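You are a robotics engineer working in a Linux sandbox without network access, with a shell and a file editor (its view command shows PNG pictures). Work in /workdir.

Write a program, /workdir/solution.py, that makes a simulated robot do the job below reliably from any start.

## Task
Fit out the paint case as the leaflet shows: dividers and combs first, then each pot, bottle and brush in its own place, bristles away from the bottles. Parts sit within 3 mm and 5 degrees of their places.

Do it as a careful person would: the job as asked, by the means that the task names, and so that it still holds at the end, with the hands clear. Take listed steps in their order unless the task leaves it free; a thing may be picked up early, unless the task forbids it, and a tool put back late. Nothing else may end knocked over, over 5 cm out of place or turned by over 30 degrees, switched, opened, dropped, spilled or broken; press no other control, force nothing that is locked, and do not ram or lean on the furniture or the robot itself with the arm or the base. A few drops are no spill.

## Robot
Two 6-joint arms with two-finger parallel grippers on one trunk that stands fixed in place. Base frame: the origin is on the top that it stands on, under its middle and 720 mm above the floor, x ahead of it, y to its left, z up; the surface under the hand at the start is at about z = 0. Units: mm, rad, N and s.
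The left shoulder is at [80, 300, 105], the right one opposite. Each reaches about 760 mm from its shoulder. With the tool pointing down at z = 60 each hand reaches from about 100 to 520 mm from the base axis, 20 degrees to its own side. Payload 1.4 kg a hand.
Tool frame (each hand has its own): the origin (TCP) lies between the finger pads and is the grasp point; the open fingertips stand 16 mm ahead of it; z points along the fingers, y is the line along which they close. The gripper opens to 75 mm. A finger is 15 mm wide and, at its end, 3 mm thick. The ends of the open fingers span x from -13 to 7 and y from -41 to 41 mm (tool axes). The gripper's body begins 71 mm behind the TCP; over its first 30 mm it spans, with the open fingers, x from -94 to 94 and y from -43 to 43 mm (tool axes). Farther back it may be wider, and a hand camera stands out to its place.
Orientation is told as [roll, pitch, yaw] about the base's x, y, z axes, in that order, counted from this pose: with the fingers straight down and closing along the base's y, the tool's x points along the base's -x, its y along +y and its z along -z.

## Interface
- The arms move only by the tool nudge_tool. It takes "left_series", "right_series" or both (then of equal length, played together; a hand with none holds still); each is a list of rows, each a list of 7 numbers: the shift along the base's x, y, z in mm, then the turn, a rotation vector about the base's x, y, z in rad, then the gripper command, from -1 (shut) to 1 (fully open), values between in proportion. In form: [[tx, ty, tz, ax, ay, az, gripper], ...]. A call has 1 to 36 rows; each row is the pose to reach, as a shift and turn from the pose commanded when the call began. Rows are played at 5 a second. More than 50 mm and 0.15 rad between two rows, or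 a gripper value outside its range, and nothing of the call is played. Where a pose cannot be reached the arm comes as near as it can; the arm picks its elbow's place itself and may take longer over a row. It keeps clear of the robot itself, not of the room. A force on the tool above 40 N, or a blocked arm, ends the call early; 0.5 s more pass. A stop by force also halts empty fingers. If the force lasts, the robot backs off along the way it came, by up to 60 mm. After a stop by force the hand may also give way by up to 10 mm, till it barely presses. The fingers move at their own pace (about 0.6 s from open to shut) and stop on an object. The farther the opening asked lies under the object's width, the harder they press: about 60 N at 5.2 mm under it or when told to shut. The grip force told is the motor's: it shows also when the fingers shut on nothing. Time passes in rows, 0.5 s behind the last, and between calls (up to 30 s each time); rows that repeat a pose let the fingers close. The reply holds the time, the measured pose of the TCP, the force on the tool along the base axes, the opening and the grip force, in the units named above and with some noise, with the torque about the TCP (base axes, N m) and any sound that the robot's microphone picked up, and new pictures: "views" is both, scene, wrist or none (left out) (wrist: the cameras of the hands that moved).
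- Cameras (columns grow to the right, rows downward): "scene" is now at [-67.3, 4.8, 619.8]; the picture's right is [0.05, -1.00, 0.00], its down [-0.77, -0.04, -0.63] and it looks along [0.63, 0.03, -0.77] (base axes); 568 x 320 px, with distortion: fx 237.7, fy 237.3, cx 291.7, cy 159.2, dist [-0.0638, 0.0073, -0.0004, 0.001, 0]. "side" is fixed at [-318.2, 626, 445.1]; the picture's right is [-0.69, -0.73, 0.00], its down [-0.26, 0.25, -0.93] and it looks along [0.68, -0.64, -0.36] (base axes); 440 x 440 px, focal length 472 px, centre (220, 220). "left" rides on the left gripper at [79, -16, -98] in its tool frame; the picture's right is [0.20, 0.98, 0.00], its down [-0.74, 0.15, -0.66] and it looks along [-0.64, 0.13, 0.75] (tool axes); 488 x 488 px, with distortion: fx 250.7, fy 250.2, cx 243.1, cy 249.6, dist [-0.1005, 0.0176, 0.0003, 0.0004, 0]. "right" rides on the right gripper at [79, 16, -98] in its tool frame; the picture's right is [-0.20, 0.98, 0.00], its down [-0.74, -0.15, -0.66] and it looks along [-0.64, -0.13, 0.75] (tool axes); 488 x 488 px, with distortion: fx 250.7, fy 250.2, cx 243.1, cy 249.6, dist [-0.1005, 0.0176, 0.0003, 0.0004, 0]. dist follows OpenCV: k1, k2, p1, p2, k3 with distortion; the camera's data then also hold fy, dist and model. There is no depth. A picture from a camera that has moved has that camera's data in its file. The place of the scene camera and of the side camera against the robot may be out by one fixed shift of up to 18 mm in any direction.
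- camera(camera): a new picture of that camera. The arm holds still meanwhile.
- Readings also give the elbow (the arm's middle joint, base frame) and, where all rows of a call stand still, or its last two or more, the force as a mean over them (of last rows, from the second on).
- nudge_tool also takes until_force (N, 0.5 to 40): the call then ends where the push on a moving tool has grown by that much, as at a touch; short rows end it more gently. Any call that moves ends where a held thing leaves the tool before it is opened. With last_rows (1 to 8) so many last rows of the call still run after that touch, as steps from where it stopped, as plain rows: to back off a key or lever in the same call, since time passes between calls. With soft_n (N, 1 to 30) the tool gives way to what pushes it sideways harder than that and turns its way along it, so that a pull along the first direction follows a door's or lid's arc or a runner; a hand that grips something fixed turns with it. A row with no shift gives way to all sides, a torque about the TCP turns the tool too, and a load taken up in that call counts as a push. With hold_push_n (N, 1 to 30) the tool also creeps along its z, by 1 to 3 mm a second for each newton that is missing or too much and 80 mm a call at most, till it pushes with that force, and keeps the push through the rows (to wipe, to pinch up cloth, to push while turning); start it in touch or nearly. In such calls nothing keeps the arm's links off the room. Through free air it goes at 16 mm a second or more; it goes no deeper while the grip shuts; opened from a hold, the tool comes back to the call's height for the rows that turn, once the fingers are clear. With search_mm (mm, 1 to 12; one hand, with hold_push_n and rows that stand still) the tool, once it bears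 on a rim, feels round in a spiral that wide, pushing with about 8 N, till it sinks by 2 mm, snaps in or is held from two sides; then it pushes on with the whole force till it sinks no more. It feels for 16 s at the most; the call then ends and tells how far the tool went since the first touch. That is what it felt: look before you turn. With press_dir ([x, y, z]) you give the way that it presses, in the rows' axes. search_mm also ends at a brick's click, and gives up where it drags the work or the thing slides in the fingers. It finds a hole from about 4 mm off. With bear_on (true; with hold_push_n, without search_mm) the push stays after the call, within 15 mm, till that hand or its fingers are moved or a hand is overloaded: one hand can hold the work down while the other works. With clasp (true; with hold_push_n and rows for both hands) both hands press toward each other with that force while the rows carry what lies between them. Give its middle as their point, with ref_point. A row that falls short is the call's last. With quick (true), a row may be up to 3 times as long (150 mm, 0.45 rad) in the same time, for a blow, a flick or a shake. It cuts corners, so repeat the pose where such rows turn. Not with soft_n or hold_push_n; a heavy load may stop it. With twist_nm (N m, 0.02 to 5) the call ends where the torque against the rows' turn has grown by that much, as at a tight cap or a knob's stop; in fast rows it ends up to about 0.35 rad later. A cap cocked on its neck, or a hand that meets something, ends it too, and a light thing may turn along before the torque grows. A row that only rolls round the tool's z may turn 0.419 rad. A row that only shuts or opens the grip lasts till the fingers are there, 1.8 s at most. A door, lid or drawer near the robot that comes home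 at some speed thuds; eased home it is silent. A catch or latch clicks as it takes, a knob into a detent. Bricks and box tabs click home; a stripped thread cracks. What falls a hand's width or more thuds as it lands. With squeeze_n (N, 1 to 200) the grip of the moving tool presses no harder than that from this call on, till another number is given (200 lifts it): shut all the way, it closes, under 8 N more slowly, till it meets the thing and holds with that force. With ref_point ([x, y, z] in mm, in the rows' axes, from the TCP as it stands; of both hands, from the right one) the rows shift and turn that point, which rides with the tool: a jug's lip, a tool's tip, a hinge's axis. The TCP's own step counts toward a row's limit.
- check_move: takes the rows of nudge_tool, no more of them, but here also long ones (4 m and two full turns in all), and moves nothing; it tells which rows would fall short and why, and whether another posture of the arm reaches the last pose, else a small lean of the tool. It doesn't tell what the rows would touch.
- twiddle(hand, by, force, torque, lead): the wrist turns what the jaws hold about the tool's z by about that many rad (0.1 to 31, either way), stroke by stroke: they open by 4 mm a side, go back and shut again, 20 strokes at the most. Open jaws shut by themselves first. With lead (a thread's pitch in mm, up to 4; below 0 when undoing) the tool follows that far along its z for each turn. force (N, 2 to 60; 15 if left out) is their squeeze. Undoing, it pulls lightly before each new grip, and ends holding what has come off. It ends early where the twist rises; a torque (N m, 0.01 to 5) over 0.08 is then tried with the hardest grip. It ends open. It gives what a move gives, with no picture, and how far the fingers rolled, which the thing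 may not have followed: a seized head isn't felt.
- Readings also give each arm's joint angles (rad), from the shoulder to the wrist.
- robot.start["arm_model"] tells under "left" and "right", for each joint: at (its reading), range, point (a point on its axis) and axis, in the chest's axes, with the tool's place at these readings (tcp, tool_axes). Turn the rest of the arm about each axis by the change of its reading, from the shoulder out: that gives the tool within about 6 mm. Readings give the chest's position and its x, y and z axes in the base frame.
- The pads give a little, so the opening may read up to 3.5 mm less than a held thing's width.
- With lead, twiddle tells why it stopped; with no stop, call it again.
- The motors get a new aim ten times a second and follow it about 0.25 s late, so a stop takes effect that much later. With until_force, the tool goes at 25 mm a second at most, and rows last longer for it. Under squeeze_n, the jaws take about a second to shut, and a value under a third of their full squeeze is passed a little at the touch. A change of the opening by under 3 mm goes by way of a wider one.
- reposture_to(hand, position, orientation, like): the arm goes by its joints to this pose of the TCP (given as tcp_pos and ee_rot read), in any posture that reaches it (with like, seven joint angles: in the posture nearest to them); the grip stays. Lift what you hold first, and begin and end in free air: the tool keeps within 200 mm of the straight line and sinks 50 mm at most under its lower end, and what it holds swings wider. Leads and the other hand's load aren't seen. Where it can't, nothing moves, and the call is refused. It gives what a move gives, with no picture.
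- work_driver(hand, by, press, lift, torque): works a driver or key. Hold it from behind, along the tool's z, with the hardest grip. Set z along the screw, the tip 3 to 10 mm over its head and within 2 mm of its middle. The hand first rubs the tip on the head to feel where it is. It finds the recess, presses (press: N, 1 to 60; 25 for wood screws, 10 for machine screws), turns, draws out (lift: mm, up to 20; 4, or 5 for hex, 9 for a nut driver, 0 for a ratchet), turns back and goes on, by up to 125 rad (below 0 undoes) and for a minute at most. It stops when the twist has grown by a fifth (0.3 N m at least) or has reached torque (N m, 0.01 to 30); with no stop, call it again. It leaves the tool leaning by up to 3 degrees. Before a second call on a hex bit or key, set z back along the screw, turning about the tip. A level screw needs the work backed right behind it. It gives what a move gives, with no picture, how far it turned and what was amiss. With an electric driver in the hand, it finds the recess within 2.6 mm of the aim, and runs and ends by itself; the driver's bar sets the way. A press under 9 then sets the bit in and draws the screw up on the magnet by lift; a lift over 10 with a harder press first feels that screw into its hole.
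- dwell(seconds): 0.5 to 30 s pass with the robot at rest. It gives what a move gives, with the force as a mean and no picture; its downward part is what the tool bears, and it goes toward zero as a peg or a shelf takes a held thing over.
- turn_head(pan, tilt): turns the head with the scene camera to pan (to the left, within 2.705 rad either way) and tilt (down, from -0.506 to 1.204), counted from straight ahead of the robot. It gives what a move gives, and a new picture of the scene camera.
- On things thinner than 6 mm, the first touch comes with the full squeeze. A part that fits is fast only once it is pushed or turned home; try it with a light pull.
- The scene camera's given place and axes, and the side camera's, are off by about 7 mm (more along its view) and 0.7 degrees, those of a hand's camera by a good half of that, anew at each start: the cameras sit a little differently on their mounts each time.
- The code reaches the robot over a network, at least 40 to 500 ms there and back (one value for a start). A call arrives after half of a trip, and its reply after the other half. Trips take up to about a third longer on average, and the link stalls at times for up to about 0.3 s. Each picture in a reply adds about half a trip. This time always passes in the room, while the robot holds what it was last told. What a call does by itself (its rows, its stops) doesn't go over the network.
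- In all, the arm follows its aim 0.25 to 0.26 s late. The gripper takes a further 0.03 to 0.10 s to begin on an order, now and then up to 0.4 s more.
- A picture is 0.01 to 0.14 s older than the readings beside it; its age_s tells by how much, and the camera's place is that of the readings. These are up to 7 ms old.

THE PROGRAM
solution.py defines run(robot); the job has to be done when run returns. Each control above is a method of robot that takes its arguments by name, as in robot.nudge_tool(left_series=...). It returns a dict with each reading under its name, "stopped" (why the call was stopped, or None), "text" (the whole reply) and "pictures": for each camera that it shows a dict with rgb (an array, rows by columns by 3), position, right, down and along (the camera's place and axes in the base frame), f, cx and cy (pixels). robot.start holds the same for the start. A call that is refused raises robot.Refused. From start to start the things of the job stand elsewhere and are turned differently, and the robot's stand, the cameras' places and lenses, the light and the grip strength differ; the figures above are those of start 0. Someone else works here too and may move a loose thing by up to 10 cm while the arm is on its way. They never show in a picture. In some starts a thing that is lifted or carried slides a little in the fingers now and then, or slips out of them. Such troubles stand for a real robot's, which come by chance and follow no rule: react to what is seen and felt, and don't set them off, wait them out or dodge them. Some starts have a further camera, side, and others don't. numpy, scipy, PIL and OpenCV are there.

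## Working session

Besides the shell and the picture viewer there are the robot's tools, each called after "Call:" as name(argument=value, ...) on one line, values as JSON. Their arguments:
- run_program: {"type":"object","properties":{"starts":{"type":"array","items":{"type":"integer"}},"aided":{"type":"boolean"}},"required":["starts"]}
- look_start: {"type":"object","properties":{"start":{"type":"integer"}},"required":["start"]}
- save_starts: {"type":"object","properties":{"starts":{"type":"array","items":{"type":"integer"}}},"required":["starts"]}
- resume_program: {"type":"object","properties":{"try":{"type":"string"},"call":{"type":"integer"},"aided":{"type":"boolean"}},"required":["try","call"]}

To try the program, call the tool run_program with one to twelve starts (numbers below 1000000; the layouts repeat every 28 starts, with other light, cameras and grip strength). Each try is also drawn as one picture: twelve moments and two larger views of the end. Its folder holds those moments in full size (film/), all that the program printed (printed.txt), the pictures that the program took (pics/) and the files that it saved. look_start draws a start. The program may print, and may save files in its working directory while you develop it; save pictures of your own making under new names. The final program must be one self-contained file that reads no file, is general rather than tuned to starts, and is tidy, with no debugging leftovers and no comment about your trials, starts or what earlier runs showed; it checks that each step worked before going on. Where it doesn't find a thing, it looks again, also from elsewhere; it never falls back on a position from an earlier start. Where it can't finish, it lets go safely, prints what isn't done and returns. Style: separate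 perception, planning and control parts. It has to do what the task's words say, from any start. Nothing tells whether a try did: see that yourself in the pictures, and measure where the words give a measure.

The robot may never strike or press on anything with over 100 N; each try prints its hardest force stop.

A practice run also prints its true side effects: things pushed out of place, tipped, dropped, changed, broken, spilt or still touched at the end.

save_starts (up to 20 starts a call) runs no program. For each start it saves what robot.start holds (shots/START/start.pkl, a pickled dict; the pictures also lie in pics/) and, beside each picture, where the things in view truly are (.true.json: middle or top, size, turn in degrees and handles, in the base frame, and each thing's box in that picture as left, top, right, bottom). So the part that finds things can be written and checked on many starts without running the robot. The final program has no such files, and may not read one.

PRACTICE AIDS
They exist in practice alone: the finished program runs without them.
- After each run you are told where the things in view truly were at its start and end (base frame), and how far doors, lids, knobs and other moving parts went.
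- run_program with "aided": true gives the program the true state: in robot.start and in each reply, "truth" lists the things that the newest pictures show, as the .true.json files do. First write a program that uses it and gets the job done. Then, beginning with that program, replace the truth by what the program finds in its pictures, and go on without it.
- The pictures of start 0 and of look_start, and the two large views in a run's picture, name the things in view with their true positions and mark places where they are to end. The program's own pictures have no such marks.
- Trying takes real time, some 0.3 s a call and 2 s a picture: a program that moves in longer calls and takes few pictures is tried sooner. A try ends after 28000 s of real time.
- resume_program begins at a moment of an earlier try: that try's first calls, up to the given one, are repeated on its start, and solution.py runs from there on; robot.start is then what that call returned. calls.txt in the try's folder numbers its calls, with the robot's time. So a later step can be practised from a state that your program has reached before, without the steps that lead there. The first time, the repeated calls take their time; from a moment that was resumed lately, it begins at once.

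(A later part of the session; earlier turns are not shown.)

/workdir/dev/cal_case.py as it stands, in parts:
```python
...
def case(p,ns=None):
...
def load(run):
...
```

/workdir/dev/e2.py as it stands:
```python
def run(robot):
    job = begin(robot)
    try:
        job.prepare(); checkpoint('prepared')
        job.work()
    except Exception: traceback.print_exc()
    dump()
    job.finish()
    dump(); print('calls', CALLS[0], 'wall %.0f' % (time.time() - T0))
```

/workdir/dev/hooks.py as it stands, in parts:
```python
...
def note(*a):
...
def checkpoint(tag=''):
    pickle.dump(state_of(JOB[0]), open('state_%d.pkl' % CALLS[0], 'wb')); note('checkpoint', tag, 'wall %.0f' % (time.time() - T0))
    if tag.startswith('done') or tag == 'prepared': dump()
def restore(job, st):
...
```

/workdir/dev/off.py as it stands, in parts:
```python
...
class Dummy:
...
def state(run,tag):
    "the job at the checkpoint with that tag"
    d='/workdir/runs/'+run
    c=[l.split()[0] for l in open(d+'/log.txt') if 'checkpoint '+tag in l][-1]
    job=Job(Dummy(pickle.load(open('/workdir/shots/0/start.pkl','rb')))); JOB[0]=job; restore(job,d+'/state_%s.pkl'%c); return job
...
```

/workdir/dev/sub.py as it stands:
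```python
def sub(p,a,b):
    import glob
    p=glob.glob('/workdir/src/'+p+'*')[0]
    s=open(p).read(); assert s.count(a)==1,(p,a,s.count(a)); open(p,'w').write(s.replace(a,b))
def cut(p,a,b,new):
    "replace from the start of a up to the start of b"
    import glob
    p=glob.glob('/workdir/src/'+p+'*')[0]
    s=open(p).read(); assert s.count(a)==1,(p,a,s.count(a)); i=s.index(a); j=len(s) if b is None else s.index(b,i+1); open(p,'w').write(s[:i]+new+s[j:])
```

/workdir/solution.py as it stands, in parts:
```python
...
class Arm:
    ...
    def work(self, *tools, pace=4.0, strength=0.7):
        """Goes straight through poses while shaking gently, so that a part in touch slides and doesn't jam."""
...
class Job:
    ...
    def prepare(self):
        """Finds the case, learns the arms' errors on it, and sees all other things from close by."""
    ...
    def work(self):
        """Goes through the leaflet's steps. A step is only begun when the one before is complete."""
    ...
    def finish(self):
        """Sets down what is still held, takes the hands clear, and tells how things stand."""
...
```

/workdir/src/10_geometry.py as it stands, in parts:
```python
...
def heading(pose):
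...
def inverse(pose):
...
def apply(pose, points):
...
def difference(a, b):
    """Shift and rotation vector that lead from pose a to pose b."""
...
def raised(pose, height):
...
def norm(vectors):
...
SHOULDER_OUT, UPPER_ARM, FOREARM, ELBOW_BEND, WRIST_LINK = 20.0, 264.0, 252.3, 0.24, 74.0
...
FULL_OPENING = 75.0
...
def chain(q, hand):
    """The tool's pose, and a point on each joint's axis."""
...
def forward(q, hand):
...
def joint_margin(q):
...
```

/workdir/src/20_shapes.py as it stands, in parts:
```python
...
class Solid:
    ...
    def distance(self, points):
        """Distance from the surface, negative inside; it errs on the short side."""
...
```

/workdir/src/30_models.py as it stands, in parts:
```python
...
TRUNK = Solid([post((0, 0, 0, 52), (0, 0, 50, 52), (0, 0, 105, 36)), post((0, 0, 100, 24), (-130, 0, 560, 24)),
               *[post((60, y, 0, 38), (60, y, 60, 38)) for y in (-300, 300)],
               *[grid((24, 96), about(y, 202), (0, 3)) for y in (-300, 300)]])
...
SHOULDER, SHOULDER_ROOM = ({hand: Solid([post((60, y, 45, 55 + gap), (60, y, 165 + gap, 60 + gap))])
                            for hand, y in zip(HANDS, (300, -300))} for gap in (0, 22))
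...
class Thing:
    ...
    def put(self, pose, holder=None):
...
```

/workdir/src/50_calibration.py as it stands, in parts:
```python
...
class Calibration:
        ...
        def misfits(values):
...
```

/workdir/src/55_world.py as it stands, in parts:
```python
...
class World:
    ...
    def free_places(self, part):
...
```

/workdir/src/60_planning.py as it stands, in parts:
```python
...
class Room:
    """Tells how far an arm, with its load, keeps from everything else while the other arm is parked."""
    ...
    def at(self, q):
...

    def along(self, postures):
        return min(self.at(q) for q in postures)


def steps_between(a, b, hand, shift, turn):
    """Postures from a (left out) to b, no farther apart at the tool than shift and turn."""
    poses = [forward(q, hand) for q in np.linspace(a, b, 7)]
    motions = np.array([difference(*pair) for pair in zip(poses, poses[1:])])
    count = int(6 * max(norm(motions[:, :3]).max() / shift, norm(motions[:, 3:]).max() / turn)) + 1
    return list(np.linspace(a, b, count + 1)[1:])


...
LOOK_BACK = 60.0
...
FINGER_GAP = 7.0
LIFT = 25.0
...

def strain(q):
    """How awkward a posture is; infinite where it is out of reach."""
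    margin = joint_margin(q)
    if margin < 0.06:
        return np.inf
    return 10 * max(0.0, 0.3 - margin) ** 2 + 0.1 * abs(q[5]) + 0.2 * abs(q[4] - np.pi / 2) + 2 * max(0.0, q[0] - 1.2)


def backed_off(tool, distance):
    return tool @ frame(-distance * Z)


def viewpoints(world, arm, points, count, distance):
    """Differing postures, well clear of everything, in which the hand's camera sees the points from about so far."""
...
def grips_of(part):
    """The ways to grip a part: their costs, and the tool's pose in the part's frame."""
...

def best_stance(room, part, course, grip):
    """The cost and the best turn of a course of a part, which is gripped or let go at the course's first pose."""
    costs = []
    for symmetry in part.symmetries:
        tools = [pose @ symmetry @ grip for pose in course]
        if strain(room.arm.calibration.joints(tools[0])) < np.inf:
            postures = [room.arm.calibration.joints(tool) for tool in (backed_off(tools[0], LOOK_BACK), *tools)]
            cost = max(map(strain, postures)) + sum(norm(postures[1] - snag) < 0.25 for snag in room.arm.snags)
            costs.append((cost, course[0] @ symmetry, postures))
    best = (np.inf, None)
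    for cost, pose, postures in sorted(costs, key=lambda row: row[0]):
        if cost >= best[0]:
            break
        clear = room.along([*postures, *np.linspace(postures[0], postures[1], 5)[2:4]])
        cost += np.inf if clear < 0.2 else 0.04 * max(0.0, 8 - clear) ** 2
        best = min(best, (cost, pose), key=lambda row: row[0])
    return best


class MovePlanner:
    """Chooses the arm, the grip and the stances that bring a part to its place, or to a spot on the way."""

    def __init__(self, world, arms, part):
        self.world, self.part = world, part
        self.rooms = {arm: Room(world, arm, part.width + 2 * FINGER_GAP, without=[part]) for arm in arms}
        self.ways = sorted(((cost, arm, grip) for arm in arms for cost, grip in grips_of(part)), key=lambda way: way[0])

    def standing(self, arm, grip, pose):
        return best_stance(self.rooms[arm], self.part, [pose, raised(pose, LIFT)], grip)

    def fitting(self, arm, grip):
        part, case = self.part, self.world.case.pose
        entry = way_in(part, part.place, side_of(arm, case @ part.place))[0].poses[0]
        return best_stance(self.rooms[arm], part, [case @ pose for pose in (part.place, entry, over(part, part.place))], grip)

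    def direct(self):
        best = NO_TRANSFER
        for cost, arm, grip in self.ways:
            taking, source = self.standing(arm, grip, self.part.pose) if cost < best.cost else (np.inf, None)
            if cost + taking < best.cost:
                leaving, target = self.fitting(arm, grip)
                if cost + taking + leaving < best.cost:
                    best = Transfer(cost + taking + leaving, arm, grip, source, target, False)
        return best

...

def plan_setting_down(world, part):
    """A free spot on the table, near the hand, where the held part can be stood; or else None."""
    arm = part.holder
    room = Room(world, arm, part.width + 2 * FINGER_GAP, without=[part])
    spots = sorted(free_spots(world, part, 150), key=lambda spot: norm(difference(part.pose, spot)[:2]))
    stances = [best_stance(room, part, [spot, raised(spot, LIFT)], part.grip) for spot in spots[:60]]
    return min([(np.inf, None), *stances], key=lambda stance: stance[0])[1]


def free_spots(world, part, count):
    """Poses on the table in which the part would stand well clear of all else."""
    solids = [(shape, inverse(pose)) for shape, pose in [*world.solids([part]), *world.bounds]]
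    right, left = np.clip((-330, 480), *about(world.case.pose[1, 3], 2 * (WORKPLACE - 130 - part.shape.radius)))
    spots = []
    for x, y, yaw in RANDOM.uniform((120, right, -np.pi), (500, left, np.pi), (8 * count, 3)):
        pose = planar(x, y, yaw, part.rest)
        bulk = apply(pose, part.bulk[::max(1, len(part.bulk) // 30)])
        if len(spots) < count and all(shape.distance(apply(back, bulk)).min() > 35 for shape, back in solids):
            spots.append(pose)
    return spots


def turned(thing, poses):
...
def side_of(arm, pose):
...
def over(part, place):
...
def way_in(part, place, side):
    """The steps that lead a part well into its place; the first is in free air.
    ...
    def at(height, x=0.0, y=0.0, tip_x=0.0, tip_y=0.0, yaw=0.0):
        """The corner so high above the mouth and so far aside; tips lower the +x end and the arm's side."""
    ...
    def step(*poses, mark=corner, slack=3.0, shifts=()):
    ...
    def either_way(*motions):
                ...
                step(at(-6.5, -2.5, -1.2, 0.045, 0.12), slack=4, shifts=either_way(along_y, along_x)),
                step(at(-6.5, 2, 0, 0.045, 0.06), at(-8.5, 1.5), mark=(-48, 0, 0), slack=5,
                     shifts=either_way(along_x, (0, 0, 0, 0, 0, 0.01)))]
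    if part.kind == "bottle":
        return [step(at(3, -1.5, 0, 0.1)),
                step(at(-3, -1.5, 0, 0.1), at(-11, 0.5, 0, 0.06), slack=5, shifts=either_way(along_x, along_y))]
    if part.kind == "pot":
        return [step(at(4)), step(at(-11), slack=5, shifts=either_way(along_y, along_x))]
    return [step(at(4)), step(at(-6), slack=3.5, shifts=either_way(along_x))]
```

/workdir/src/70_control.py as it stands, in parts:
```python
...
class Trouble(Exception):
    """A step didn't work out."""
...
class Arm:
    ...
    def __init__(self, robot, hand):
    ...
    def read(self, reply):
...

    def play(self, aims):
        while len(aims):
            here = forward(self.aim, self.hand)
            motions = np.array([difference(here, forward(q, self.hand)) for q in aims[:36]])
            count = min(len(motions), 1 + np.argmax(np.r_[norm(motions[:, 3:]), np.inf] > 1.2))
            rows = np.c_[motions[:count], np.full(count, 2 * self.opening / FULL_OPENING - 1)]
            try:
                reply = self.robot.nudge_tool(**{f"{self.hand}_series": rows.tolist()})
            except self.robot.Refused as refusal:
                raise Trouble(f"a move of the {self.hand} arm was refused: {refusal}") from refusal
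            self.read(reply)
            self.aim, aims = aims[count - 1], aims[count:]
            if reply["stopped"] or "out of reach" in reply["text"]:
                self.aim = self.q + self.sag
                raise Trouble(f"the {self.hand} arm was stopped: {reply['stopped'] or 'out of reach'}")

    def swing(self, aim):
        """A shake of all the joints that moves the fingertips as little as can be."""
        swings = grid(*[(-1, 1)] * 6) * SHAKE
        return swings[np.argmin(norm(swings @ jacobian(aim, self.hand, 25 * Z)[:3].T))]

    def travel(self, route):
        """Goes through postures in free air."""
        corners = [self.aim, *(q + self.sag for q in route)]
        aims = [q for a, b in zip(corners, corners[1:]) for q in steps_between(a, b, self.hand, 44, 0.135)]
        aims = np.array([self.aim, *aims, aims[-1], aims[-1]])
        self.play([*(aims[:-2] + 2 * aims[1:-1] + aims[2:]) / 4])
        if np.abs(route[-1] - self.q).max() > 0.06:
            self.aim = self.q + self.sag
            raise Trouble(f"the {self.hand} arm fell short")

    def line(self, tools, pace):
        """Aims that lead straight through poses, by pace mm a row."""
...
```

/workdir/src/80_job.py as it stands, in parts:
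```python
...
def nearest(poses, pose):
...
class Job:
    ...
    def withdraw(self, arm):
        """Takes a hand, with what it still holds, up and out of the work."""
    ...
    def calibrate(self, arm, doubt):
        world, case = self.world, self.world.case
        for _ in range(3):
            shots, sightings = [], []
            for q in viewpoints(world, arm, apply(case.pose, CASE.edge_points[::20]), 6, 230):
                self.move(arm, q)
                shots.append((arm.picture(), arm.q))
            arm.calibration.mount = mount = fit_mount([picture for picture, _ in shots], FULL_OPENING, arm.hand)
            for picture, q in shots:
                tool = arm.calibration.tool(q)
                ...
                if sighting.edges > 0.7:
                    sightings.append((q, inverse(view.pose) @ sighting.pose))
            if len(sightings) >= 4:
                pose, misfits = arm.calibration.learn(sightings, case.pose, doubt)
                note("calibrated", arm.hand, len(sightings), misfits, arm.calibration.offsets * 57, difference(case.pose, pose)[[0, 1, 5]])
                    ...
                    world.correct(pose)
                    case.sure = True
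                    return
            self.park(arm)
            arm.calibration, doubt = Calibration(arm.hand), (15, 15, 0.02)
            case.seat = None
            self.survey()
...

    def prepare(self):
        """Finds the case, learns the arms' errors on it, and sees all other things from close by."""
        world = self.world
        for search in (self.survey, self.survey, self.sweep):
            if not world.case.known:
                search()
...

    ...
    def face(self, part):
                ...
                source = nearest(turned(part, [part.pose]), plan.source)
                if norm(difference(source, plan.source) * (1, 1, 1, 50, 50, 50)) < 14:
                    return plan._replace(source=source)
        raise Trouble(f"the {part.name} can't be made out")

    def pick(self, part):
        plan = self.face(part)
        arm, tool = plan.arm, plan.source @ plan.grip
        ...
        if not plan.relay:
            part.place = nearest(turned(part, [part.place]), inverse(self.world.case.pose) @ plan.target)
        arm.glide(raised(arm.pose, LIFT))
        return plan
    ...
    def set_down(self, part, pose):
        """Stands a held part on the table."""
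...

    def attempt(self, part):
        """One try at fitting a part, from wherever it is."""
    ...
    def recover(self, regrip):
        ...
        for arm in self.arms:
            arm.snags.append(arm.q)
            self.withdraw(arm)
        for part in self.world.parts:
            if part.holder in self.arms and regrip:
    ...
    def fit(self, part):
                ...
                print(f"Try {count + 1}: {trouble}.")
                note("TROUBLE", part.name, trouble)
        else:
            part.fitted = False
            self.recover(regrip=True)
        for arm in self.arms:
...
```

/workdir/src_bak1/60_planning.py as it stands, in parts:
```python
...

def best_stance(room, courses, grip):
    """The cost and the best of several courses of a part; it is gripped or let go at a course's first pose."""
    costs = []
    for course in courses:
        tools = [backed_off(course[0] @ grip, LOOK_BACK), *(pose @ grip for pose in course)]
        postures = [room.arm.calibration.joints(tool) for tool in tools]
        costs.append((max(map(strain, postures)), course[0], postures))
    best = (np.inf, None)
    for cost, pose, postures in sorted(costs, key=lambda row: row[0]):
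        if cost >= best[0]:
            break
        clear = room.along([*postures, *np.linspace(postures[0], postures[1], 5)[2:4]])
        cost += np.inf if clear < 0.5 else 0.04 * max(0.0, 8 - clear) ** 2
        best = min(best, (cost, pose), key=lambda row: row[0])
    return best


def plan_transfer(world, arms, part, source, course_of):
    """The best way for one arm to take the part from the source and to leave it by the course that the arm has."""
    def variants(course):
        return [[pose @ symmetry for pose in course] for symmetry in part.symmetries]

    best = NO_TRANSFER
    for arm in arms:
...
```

```bash
cd /workdir && export OMP_NUM_THREADS=1 OPENBLAS_NUM_THREADS=1 && cat > dev/t.py <<'E'
exec(open('dev/off.py').read())
D=pickle.load(open('dev/probe.pkl','rb'))
job=Job(Dummy(pickle.load(open('/workdir/shots/0/start.pkl','rb')))); JOB[0]=job; arm=job.arms[0]
room=Room(job.world,arm,50)
def seg(p,a,b):
    t=np.clip((p-a)@(b-a)/((b-a)@(b-a)),0,1); return norm(p-a-np.outer(t,b-a)).min()
F=[];y=[]
for q,ref,sh in D:
    T,J=chain(q,'left'); P=apply(T,room.points); cam=P[:1]; rest=P[4:]
    links=np.vstack([np.linspace(J[2],J[3],6),J[4]])
    F.append([TRUNK.distance(cam).min(),TRUNK.distance(rest).min(),TRUNK.distance(links).min(),
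      SHOULDER['left'].distance(cam).min(),SHOULDER['left'].distance(rest).min(),
      SHOULDER['right'].distance(cam).min(),SHOULDER['right'].distance(rest).min(),
      seg(cam,J[1],J[2]),seg(rest,J[1],J[2]),seg(cam,J[2],J[3]),norm((J[3]-J[0])[:2])]); y.append(ref)
F=np.array(F);y=np.array(y,bool); N='camT handT linkT camS handS camO handO camU handU camF wristR'.split()
print(len(y),y.sum())
th=np.array([20,0,42,20,0,20,0,0,0,0,0.])
def cost(th):
    bad=(F<th).any(1); return (y&~bad).sum()*5+(bad&~y).sum()
for it in range(5):
    for k in range(len(th)):
        c=[(cost(np.r_[th[:k],v,th[k+1:]]),v) for v in np.arange(-10,160,2)]; th[k]=min(c)[1]
bad=(F<th).any(1); print(dict(zip(N,th)),'missed',(y&~bad).sum(),'false',(bad&~y).sum())
for k in range(len(th)): 
    o=(np.delete(F,k,1)<np.delete(th,k)).any(1); m=(F[:,k]<th[k])&~o; print(N[k],m.sum(),y[m].sum())
for f,(q,ref,sh) in zip(F[y&~bad],[d for d,m in zip(D,y&~bad) if m]): print(f.round(),q,sh)
E
python dev/t.py
```

```text
1787 332
{'camT': np.float64(50.0), 'handT': np.float64(26.0), 'linkT': np.float64(-10.0), 'camS': np.float64(12.0), 'handS': np.float64(-10.0), 'camO': np.float64(-10.0), 'handO': np.float64(12.0), 'camU': np.float64(56.0), 'handU': np.float64(60.0), 'camF': np.float64(-10.0), 'wristR': np.float64(50.0)} missed 20 false 254
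camT 125 39
handT 191 86
linkT 0 0
camS 11 7
handS 0 0
camO 0 0
handO 9 2
camU 12 8
handU 49 33
camF 0 0
wristR 23 19
[154.  36. 126. 144.  89. 342. 286. 228. 166. 193. 151.] [ 1.88 -0.45  2.03  1.26  1.46 -1.49] 16.0
[ 78. 105. 192.  15.  69. 515. 438.  62. 134. 182. 126.] [ 0.37 -0.59  2.42  0.86  1.55 -0.15] 6.0
[ 61.  46. 103. 310. 291. 176.  30. 342. 281. 189. 345.] [ 1.48  0.36  1.86  0.05  1.27 -0.25] 9.0
[126.  43. 160.  78.  42. 408. 322. 130.  79. 159. 224.] [ 1.13 -0.11  2.32  1.25  1.33  0.6 ] 19.0
[100.  51. 152.  75.  23. 440. 345. 133.  67. 190. 137.] [ 1.79 -0.54  2.41  1.22  1.43 -1.22] 4.0
[117.  43. 126.  22.  27. 493. 317.  81.  66. 158. 185.] [ 1.62 -0.3   2.39  1.24  1.5   0.36] 16.0
[ 51.  60.  91. 330. 284. 206.  79. 271. 221. 186. 370.] [1.68 0.47 0.93 1.37 1.7  1.04] 76.0
[ 53.  32.  76. 331. 247. 180.  79. 339. 248. 208. 310.] [1.72 0.19 1.32 0.9  2.2  0.9 ] 70.0
[ 61. 113. 163.  28. 102. 556. 557.  67. 140. 182. 189.] [-0.23 -0.27  2.41  0.85  1.56 -0.07] 51.0
[ 75. 108. 208.  18.  56. 482. 411.  63. 135. 186.  68.] [ 0.56 -0.86  2.49  0.76  1.59  0.04] 7.0
[ 72. 106. 205.  19.  53. 479. 434.  64. 128. 187.  65.] [ 0.48 -0.88  2.51  0.77  1.63  0.13] 5.0
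[ 63.  69. 141.  48.  35. 628. 606.  92.  88. 207.  94.] [-1.22 -0.73  2.66  0.76  0.76 -0.98] 6.0
[ 54.  64. 156.  35.  92. 599. 641.  71. 147. 187. 171.] [-0.79 -0.35  2.47  0.72  1.54 -0.09] 54.0
[ 77.  36. 110. 320. 300. 175.  19. 348. 278. 194. 357.] [ 1.47  0.41  1.81  0.16  1.04 -0.49] 17.0
[164.  54.  99. 390. 349. 184.  38. 279. 228. 165. 466.] [ 1.51  0.83  1.1   1.26  1.97 -1.44] 4.0
[175.  38. 137. 263. 179. 260. 177. 309. 225. 206. 265.] [ 1.44 -0.01  1.64  1.32  1.13 -1.81] 17.0
[183.  41. 143. 266. 168. 257. 182. 312. 214. 206. 265.] [ 1.43  0.    1.57  1.42  1.14 -1.91] 16.0
[104.  27. 124.  83.  39. 479. 310. 137.  75. 186. 167.] [ 1.75 -0.38  2.45  1.07  1.57  0.86] 17.0
[ 58.  92. 192.  21.  53. 465. 304.  60. 128. 188.  77.] [ 1.19 -0.83  2.55  0.69  1.45 -0.25] 13.0
[ 85.  29. 120. 388. 338. 153.  30. 322. 227. 210. 455.] [ 1.44  0.77  1.09  1.28  0.97 -1.56] 26.0
```

```bash
cd /workdir && python - <<'E'
import pickle,re,collections
D=pickle.load(open('runs/026_start0/probe.pkl','rb'))
c=collections.Counter(re.sub(r'-?[\d.]+','N',re.sub(r'row [\d, ]+','row N ',t))[:230] for q,a,t in D)
for k,v in c.most_common(12): print(v,k)
E
grep -n "" runs/025_start15/printed.txt | tail -5; ls runs/025_start15 | grep -v state_
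```

```text
728 every row is in reach
101 left hand would fall short: row N (row N : the arm would meet the robot's body; short by N mm and N rad; no clear posture reaches the last pose from here; it does with the tool turned by [N, N, N] rad about the base axes)
45 left hand would fall short: row N (row N : the arm would meet the robot's body; short by N mm and N rad; no clear posture reaches the last pose from here)
22 left hand would fall short: row N (row N : the arm would meet the robot's body; short by N mm and N rad; another posture of the arm reaches the last pose)
2 left hand would fall short: row N (row N : joint N at its end (N is at the shoulder); short by N mm and N rad; no clear posture reaches the last pose from here; it does with the tool turned by [N, N, N] rad about the base axes)
2 left hand would fall short: row N (row N : joint N at its end (N is at the shoulder); short by N mm and N rad; another posture of the arm reaches the last pose)
20:Try 2: the left arm was stopped: out of reach.
21:Try 3: the left arm was stopped: out of reach.
22:Try 1: the green brush isn't in its place.
23:The paint case is fitted out.
24:calls 671 wall 2880
calls.txt
film
film.png
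log.pkl
log.txt
pics
printed.txt
solution.py
```

```bash
cd /workdir && cp -r src src_bak3 && cat > dev/ed.py <<'E'
exec(open('dev/sub.py').read())
sub('60','''    def along(self, postures):
        return min(self.at(q) for q in postures)
''','''    def along(self, postures):
        return min(self.at(q) for q in postures)

    def from_body(self, q):
        """How far the hand keeps from the trunk, the shoulders and its own upper arm."""
        tool, joints = chain(q, self.arm.hand)
        points = apply(tool, self.points)
        gaps = [shape.distance(points) for shape in (TRUNK, *SHOULDER.values())]
        gaps.append(cKDTree(np.linspace(joints[1], joints[2], 12)).query(points)[0] - 35)
        return (np.min(gaps, 0) - self.radii).min()
''')
sub('60','''    count = int(6 * max(norm(motions[:, :3]).max() / shift, norm(motions[:, 3:]).max() / turn)) + 1
''','''    turning = max(6 * norm(motions[:, 3:]).max(), np.abs(b - a).max())
    count = int(max(6 * norm(motions[:, :3]).max() / shift, turning / turn)) + 1
''')
cut('60','def strain(q):','def backed_off','''def strain(q):
    """How awkward a posture is; infinite where it is out of reach."""
    margin = joint_margin(q)
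    if margin < 0.06:
        return np.inf
    spare = (UPPER_ARM + FOREARM) * (1 - np.cos((q[2] - ELBOW_BEND) / 2))  # how much farther the arm could stretch
    if spare < 6:
        return np.inf
    return (10 * max(0.0, 0.3 - margin) ** 2 + (max(0.0, 40 - spare) / 25) ** 2
            + 0.1 * abs(q[5]) + 0.2 * abs(q[4] - np.pi / 2) + 2 * max(0.0, q[0] - 1.2))


''')
cut('60','def best_stance(','class MovePlanner','''def best_stance(room, courses, grip):
    """The cost and the first pose of the best of a part's courses. It is gripped or let go at that pose."""
    arm, rated = room.arm, []
    for course in courses:
        tools = [pose @ grip for pose in course]
        if strain(arm.calibration.joints(tools[0])) < np.inf:
            postures = [arm.calibration.joints(tool) for tool in (backed_off(tools[0], LOOK_BACK), *tools)]
            cost = max(map(strain, postures))
            if cost < np.inf:
                cost += sum(max(0.0, 1.5 - 3 * norm(postures[:2] - snag).min()) for snag in arm.snags)
                rated.append((cost, course[0], postures))
    best = (np.inf, None)
    for cost, pose, postures in sorted(rated, key=lambda row: row[0]):
        if cost >= best[0]:
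            break
        clear = room.along([*postures, *np.linspace(postures[0], postures[1], 5)[2:4]])
        if clear >= 0.2:
            cost += 0.04 * max(0.0, 8 - clear) ** 2 + 0.03 * max(0.0, 50 - min(map(room.from_body, postures[:2])))
            best = min(best, (cost, pose), key=lambda row: row[0])
    return best


''')
cut('60','''    def __init__(self, world, arms, part):''','''    def direct(self):''','''    def __init__(self, world, arms, part):
        self.world, self.part, case = world, part, world.case.pose
        self.rooms = {arm: Room(world, arm, part.width + 2 * FINGER_GAP, without=[part]) for arm in arms}
        self.ways = sorted(((cost, arm, grip) for arm in arms for cost, grip in grips_of(part)), key=lambda way: way[0])
        self.entries = {arm: [case @ [place, way_in(part, place, side_of(arm, case @ place))[0].poses[0], over(part, place)]
                              for place in turned(part, [part.place])] for arm in arms}

    def standing(self, arm, grip, pose):
        return best_stance(self.rooms[arm], [(own, raised(own, LIFT)) for own in turned(self.part, [pose])], grip)

    def fitting(self, arm, grip):
        return best_stance(self.rooms[arm], self.entries[arm], grip)

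''')
cut('60','def plan_setting_down','def free_spots','''def plan_setting_down(world, part):
    """A free spot on the table, near the hand, where the held part can be stood; or else None."""
    planner = MovePlanner(world, [part.holder], part)
    spots = sorted(free_spots(world, part, 150), key=lambda spot: norm(difference(part.pose, spot)[:2]))
    stances = [planner.standing(part.holder, part.grip, spot) for spot in spots[:60]]
    return min([(np.inf, None), *stances], key=lambda stance: stance[0])[1]


''')
sub('60','step(at(-6), slack=3.5, shifts=either_way(along_x))]','step(at(-6), slack=5.5, shifts=either_way(along_x))]')
cut('70','    def play(self, aims):','    def swing(','''    def series(self, aims):
        """The rows that lead through aims, as an argument of the robot's calls."""
        here, grip = forward(self.aim, self.hand), 2 * self.opening / FULL_OPENING - 1
        return {f"{self.hand}_series": [[*difference(here, forward(q, self.hand)).tolist(), grip] for q in aims]}

    def play(self, aims):
        while len(aims):
            here = forward(self.aim, self.hand)
            turns = [norm(difference(here, forward(q, self.hand))[3:]) for q in aims[:36]]
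            count = min(len(turns), 1 + np.argmax(np.r_[turns, np.inf] > 1.2))
            try:
                reply = self.robot.nudge_tool(**self.series(aims[:count]))
            except self.robot.Refused as refusal:
                raise Trouble(f"a move of the {self.hand} arm was refused: {refusal}") from refusal
            self.read(reply)
            self.aim, aims = aims[count - 1], aims[count:]
            if reply["stopped"] or "out of reach" in reply["text"]:
                self.aim = self.q + self.sag
                raise Trouble(f"the {self.hand} arm was stopped: {reply['stopped'] or 'out of reach'}")

    def admits(self, tool):
        """Asks the robot whether the tool can go straight to a pose and shake there, clear of the body."""
        aims = self.line([tool], 12)
        aims = np.vstack([aims, aims[-1] + np.outer((1.5, -1.5), self.swing(aims[-1]))])
        return "fall short" not in self.robot.check_move(**self.series(aims))["text"]

''')
sub('70','''        if np.abs(route[-1] - self.q).max() > 0.06:
            self.aim = self.q + self.sag
            raise Trouble(f"the {self.hand} arm fell short")
''','''        for _ in range(3):
            if np.abs(route[-1] - self.q).max() < 0.06:
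                return
            self.play([self.aim] * 2)
        raise Trouble(f"the {self.hand} arm fell short")
''')
sub('80','''            if len(sightings) >= 4:
                pose, misfits''','''            while len(sightings) >= 4:
                pose, misfits''')
sub('80','''                    case.sure = True
                    return
''','''                    case.sure = True
                    return
                del sightings[misfits.argmax()]
''')
sub('80','''        world = self.world
        for _ in range(5):
            for thing in (part.holder, part):''','''        world = self.world
        for _ in range(8):
            for thing in (part.holder, part):''')
sub('80','''                if norm(difference(source, plan.source) * (1, 1, 1, 50, 50, 50)) < 14:
                    return plan._replace(source=source)
''','''                if norm(difference(source, plan.source) * (1, 1, 1, 50, 50, 50)) < 14:
                    if arm.admits(source @ plan.grip):
                        return plan._replace(source=source)
                    note("not admitted", arm.q)
                    arm.snags.append(arm.q)
''')
sub('80','''        for _ in range(3):
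            if part.holder not in self.arms:
''','''        if part.holder in self.arms:
            self.reconsider(part)
        for _ in range(3):
            if part.holder not in self.arms:
''')
sub('80','''    def attempt(self, part):''','''    def reconsider(self, part):
        """Chooses anew how to stand at the place of a held part; where no stance will do, sets the part down."""
        arm = part.holder
        target = MovePlanner(self.world, [arm], part).fitting(arm, part.grip)[1]
        if target is None:
            self.set_down(part, plan_setting_down(self.world, part))
        else:
            part.place = inverse(self.world.case.pose) @ target

    def attempt(self, part):''')
sub('80','''            part.place = nearest(turned(part, [part.place]), inverse(self.world.case.pose) @ plan.target)
''','''            part.place = inverse(self.world.case.pose) @ plan.target
''')
sub('80','''            arm.snags.append(arm.q)
            self.withdraw(arm)
''','''            self.withdraw(arm)
''')
sub('80','''                note("TROUBLE", part.name, trouble)
''','''                note("TROUBLE", part.name, trouble)
                for arm in self.arms if part.holder is not self.world.case else ():
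                    arm.snags.append(arm.q)
''')
E
python dev/ed.py && grep -n "part.place = " src/*
```

```text
src/80_job.py:281:            part.place = inverse(self.world.case.pose) @ plan.target
src/80_job.py:427:            part.place = inverse(self.world.case.pose) @ target
src/80_job.py:441:                part.place = nearest(places, part.place) if part.holder is world.case else places[0]
```

```bash
cd /workdir && export OMP_NUM_THREADS=1 OPENBLAS_NUM_THREADS=1 && cat > dev/ed.py <<'E'
exec(open('dev/sub.py').read())
sub('80','''            part.place = inverse(self.world.case.pose) @ plan.target
''','''            part.place = nearest(turned(part, [part.place]), inverse(self.world.case.pose) @ plan.target)
''')
E
python dev/ed.py; cat > dev/plans.py <<'E'
# plans all moves offline from the 'prepared' state of runs
exec(open('dev/off.py').read())
for run in sys.argv[1:]:
    try: job=state(run,'prepared')
    except Exception as e: print(run,'none'); continue
    w=job.world; out=[]; t=time.time()
    for part in w.parts:
        if not part.known: out.append(part.name[:3]+' ?'); continue
        part.place=w.free_places(part)[0]; p=MovePlanner(w,job.arms,part).best()
        if p.arm is None: out.append(part.name+' NONE')
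        elif p.cost>1.6 or p.relay or part.kind=='bottle':
            q=p.arm.calibration.joints(p.source@p.grip)
            out.append('%s %s%.1f%s b%.0f'%(part.name,p.arm.hand[0],p.cost,'R'*p.relay,Room(w,p.arm,50).from_body(q)))
        part.put(w.case.pose@part.place,w.case)
    print(run,'%.0fs'%(time.time()-t),'; '.join(out),flush=True)
E
(python dev/plans.py 025_start13 025_start14 025_start15 024_start1 024_start2 024_start3 024_start4 > v/p1.txt &  python dev/plans.py 024_start5 024_start6 024_start7 024_start8 024_start9 024_start10 024_start11 024_start12 > v/p2.txt; wait); cat v/p1.txt v/p2.txt
```

```text
025_start13 44s brown bottle r0.6 b84; oil bottle r0.7 b73; red brush l2.6 b99
025_start14 40s short divider 5 l1.8 b146; comb 1 l2.0 b26; purple pot r1.8 b22; brown bottle r0.1 b132; oil bottle r0.4 b126; green brush l2.3 b24; red brush l3.6 b82
025_start15 32s brown bottle r0.3 b229; oil bottle r0.4 b155; red brush l2.8 b119
024_start1 28s short divider 1 l1.8R b226; short divider 2 l1.7 b211; comb 2 NONE; brown bottle l0.3 b62; oil bottle l0.5 b172; red brush l2.6 b103
024_start2 21s long divider r4.0 b35; comb 2 l3.7 b93; brown bottle l0.1 b102; oil bottle r0.4 b189; red brush l2.5 b75
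024_start3 54s short divider 3 l2.5R b182; short divider 4 r1.9 b154; brown bottle r0.1 b65; oil bottle r1.1 b48; red brush r4.4 b21
024_start4 71s comb 1 l1.9 b20; comb 2 l2.0 b21; blue pot l2.0 b34; brown bottle l0.3 b217; oil bottle r1.8 b34; black brush l4.0 b25; blue brush r9.6R b24; green brush r10.0R b11; red brush r11.0R b36
024_start5 32s comb 2 l2.1 b13; brown bottle l0.2 b201; oil bottle l0.9 b52; red brush l2.5 b101
024_start6 38s brown bottle r0.1 b97; oil bottle r0.4 b67; red brush l3.3 b37
024_start7 29s comb 1 l2.5 b27; brown bottle r0.3 b108; oil bottle r0.4 b148; red brush l3.0 b33
024_start8 42s comb 2 r2.0 b61; brown bottle r0.1 b188; oil bottle r0.4 b84; red brush l2.6 b46
024_start9 35s short divider 1 NONE; short divider 2 l2.1R b234; short divider 3 l2.0R b226; short divider 4 l2.5 b217; comb 1 NONE; brown bottle l1.0 b224; oil bottle l0.5 b221; red brush l2.5 b134
024_start10 39s short divider 4 l2.5 b217; short divider 5 l1.4R b178; comb 1 r3.1 b104; comb 2 r1.7 b27; brown bottle r0.1 b200; oil bottle r1.8 b37; red brush l2.8 b56
024_start11 49s short divider 1 l1.6 b171; short divider 2 l0.8R b177; short divider 3 l0.8R b185; short divider 4 r2.5 b174; brown bottle r0.1 b133; oil bottle r0.5 b83; blue brush r1.8 b66; red brush r3.1 b45
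024_start12 47s short divider 5 l2.1R b198; comb 1 NONE; comb 2 r4.6 b-1; blue pot r2.0 b24; brown bottle r0.1 b69; oil bottle r0.3 b218; red brush l3.3 b37
```

```bash
cd /workdir && export OMP_NUM_THREADS=1 OPENBLAS_NUM_THREADS=1 && cat > dev/t.py <<'E'
exec(open('dev/off.py').read())
for run,name in (('024_start1','comb 2'),('024_start9','short divider 1'),('024_start9','comb 1'),('024_start12','comb 1'),('024_start12','comb 2')):
    job=state(run,'prepared'); w=job.world
    for part in w.parts:
        part.place=w.free_places(part)[0]
        if part.name==name: break
        part.put(w.case.pose@part.place,w.case)
    m=MovePlanner(w,job.arms,part); print(run,name,part.pose[:3,3],'%.2f'%heading(part.pose),'case',w.case.pose[:2,3],part.sure)
    for arm in job.arms:
        print('  ',arm.hand,'take',np.array([m.standing(arm,g,part.pose)[0] for c,g in grips_of(part)]))
        print('  ',arm.hand,'fit ',np.array([m.fitting(arm,g)[0] for c,g in grips_of(part)]))
    print([l[:90] for l in open('runs/'+run+'/log.txt') if 'plan '+name in l])
E
python dev/t.py
```

```text
024_start1 comb 2 [250.13 874.6    0.  ] 0.04 case [376.41 326.41] False
   left take [inf inf inf inf inf inf inf inf inf inf inf inf inf inf inf inf inf inf]
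   left fit  [1.18 0.84 1.41 1.47 1.35 1.26  inf 1.44  inf 1.18 0.84 1.41 1.47 1.35 1.26  inf 1.44  inf]
   right take [inf inf inf inf inf inf inf inf inf inf inf inf inf inf inf inf inf inf]
   right fit  [inf inf inf inf inf inf inf inf inf inf inf inf inf inf inf inf inf inf]
['189 plan comb 2 None inf False None\n', '191 plan comb 2 None inf False None\n', '191 plan comb 2 None inf False None\n', '191 plan comb 2 None inf False None\n']
024_start9 short divider 1 [477.21 784.74   5.  ] 0.16 case [382.23 373.01] True
   left take [inf inf inf inf inf inf inf inf inf inf inf inf inf inf inf inf inf inf]
   left fit  [0.13  inf 0.07 0.1  0.2   inf  inf  inf  inf  inf  inf  inf  inf  inf  inf  inf  inf  inf]
   right take [inf inf inf inf inf inf inf inf inf inf inf inf inf inf inf inf inf inf]
   right fit  [inf inf inf inf inf inf inf inf inf inf inf inf inf inf inf inf inf inf]
['96 plan short divider 1 None inf False None\n', '96 plan short divider 1 None inf False None\n', '96 plan short divider 1 None inf False None\n', '96 plan short divider 1 None inf False None\n']
024_start9 comb 1 [274.98 488.06   0.  ] 1.62 case [382.23 373.01] False
   left take [inf inf inf inf inf inf inf inf inf inf inf inf inf inf inf inf inf inf]
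   left fit  [1.21 0.88 1.46 1.54 1.44 1.2   inf 1.48  inf 1.21 0.88 1.46 1.54 1.44 1.2   inf 1.48  inf]
   right take [inf inf inf inf inf inf inf inf inf inf inf inf inf inf inf inf inf inf]
   right fit  [inf inf inf inf inf inf inf inf inf inf inf inf inf inf inf inf inf inf]
['142 plan comb 1 None inf False None\n', '142 plan comb 1 None inf False None\n', '142 plan comb 1 None inf False None\n', '142 plan comb 1 None inf False None\n']
024_start12 comb 1 [262.04   8.18   0.  ] 1.56 case [374.15  -0.77] False
   left take [inf inf inf inf inf inf inf inf inf inf inf inf inf inf inf inf inf inf]
   left fit  [1.24 1.16 1.49 1.57 1.48 1.24 0.9   inf  inf 1.24 1.16 1.49 1.57 1.48 1.24 0.9   inf  inf]
   right take [inf inf inf inf inf inf inf inf inf inf inf inf inf inf inf inf inf inf]
   right fit  [1.96  inf 1.53 1.62 1.53 1.29 1.05  inf  inf 1.96  inf 1.53 1.62 1.53 1.29 1.05  inf  inf]
['140 plan comb 1 None inf False None\n', '142 plan comb 1 None inf False None\n', '142 plan comb 1 None inf False None\n', '142 plan comb 1 None inf False None\n']
024_start12 comb 2 [  44.58 -104.9     0.  ] 1.42 case [374.15  -0.77] False
   left take [inf inf inf inf inf inf inf inf inf inf inf inf inf inf inf inf inf inf]
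   left fit  [1.66  inf 1.51 1.6  1.51 1.27 0.93  inf  inf 1.66  inf 1.51 1.6  1.51 1.27 0.93  inf  inf]
   right take [ inf  inf 3.   4.66  inf  inf  inf  inf  inf  inf  inf 3.   4.66  inf  inf  inf  inf  inf]
   right fit  [1.25 0.98 1.51 1.6  1.51 1.27 0.93  inf  inf 1.25 0.98 1.51 1.6  1.51 1.27 0.93  inf  inf]
['142 plan comb 2 right 3.35 True [ 0.   0.  26.   0.  -0.3  0. ]\n', '157 plan comb 2 right 1.78 False [ 0.    0.   26.    0.   -0.15  0.  ]\n']
```

```bash
cd /workdir && cat > src/90_run.py <<'E'


def run(robot):
    job = Job(robot)
    try:
        job.prepare()
        job.work()
    except (Trouble, robot.Refused) as trouble:
        print(f"Giving up: {trouble}.")
    job.finish()
E
cat > dev/build.sh <<'E'
#!/bin/bash
# dev/build.sh [experiment file]; without one: the final program
cd /workdir
if [ -z "$1" ]; then cat src/*.py | grep -vE '^\s*(note|checkpoint)\(' > solution.py; else cat src/*.py dev/hooks.py "$1" > solution.py; fi
python -c "compile(open('/workdir/solution.py').read(),'s','exec')" && wc -l solution.py
E
tail -c 200 src/60*; echo; tail -c 100 src/70* | od -c | tail -3; for f in src/*.py; do tail -c1 $f | od -c | head -1; done; dev/build.sh && grep -nE "DEG|note\(|checkpoint" solution.py; dev/build.sh dev/e2.py
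```

```text
y))]
    if part.kind == "pot":
        return [step(at(4)), step(at(-11), slack=5, shifts=either_way(along_y, along_x))]
    return [step(at(4)), step(at(-6), slack=5.5, shifts=either_way(along_x))]

0000120   i   d   t   h   )   ,       s   e   l   f   .   p   o   s   e
0000140   )   ]   )  \n
0000144
0000000  \n
0000000  \n
0000000  \n
0000000  \n
0000000  \n
0000000  \n
0000000  \n
0000000  \n
0000000  \n
0000000  \n
0000000  \n
2053 solution.py
2140 solution.py
```

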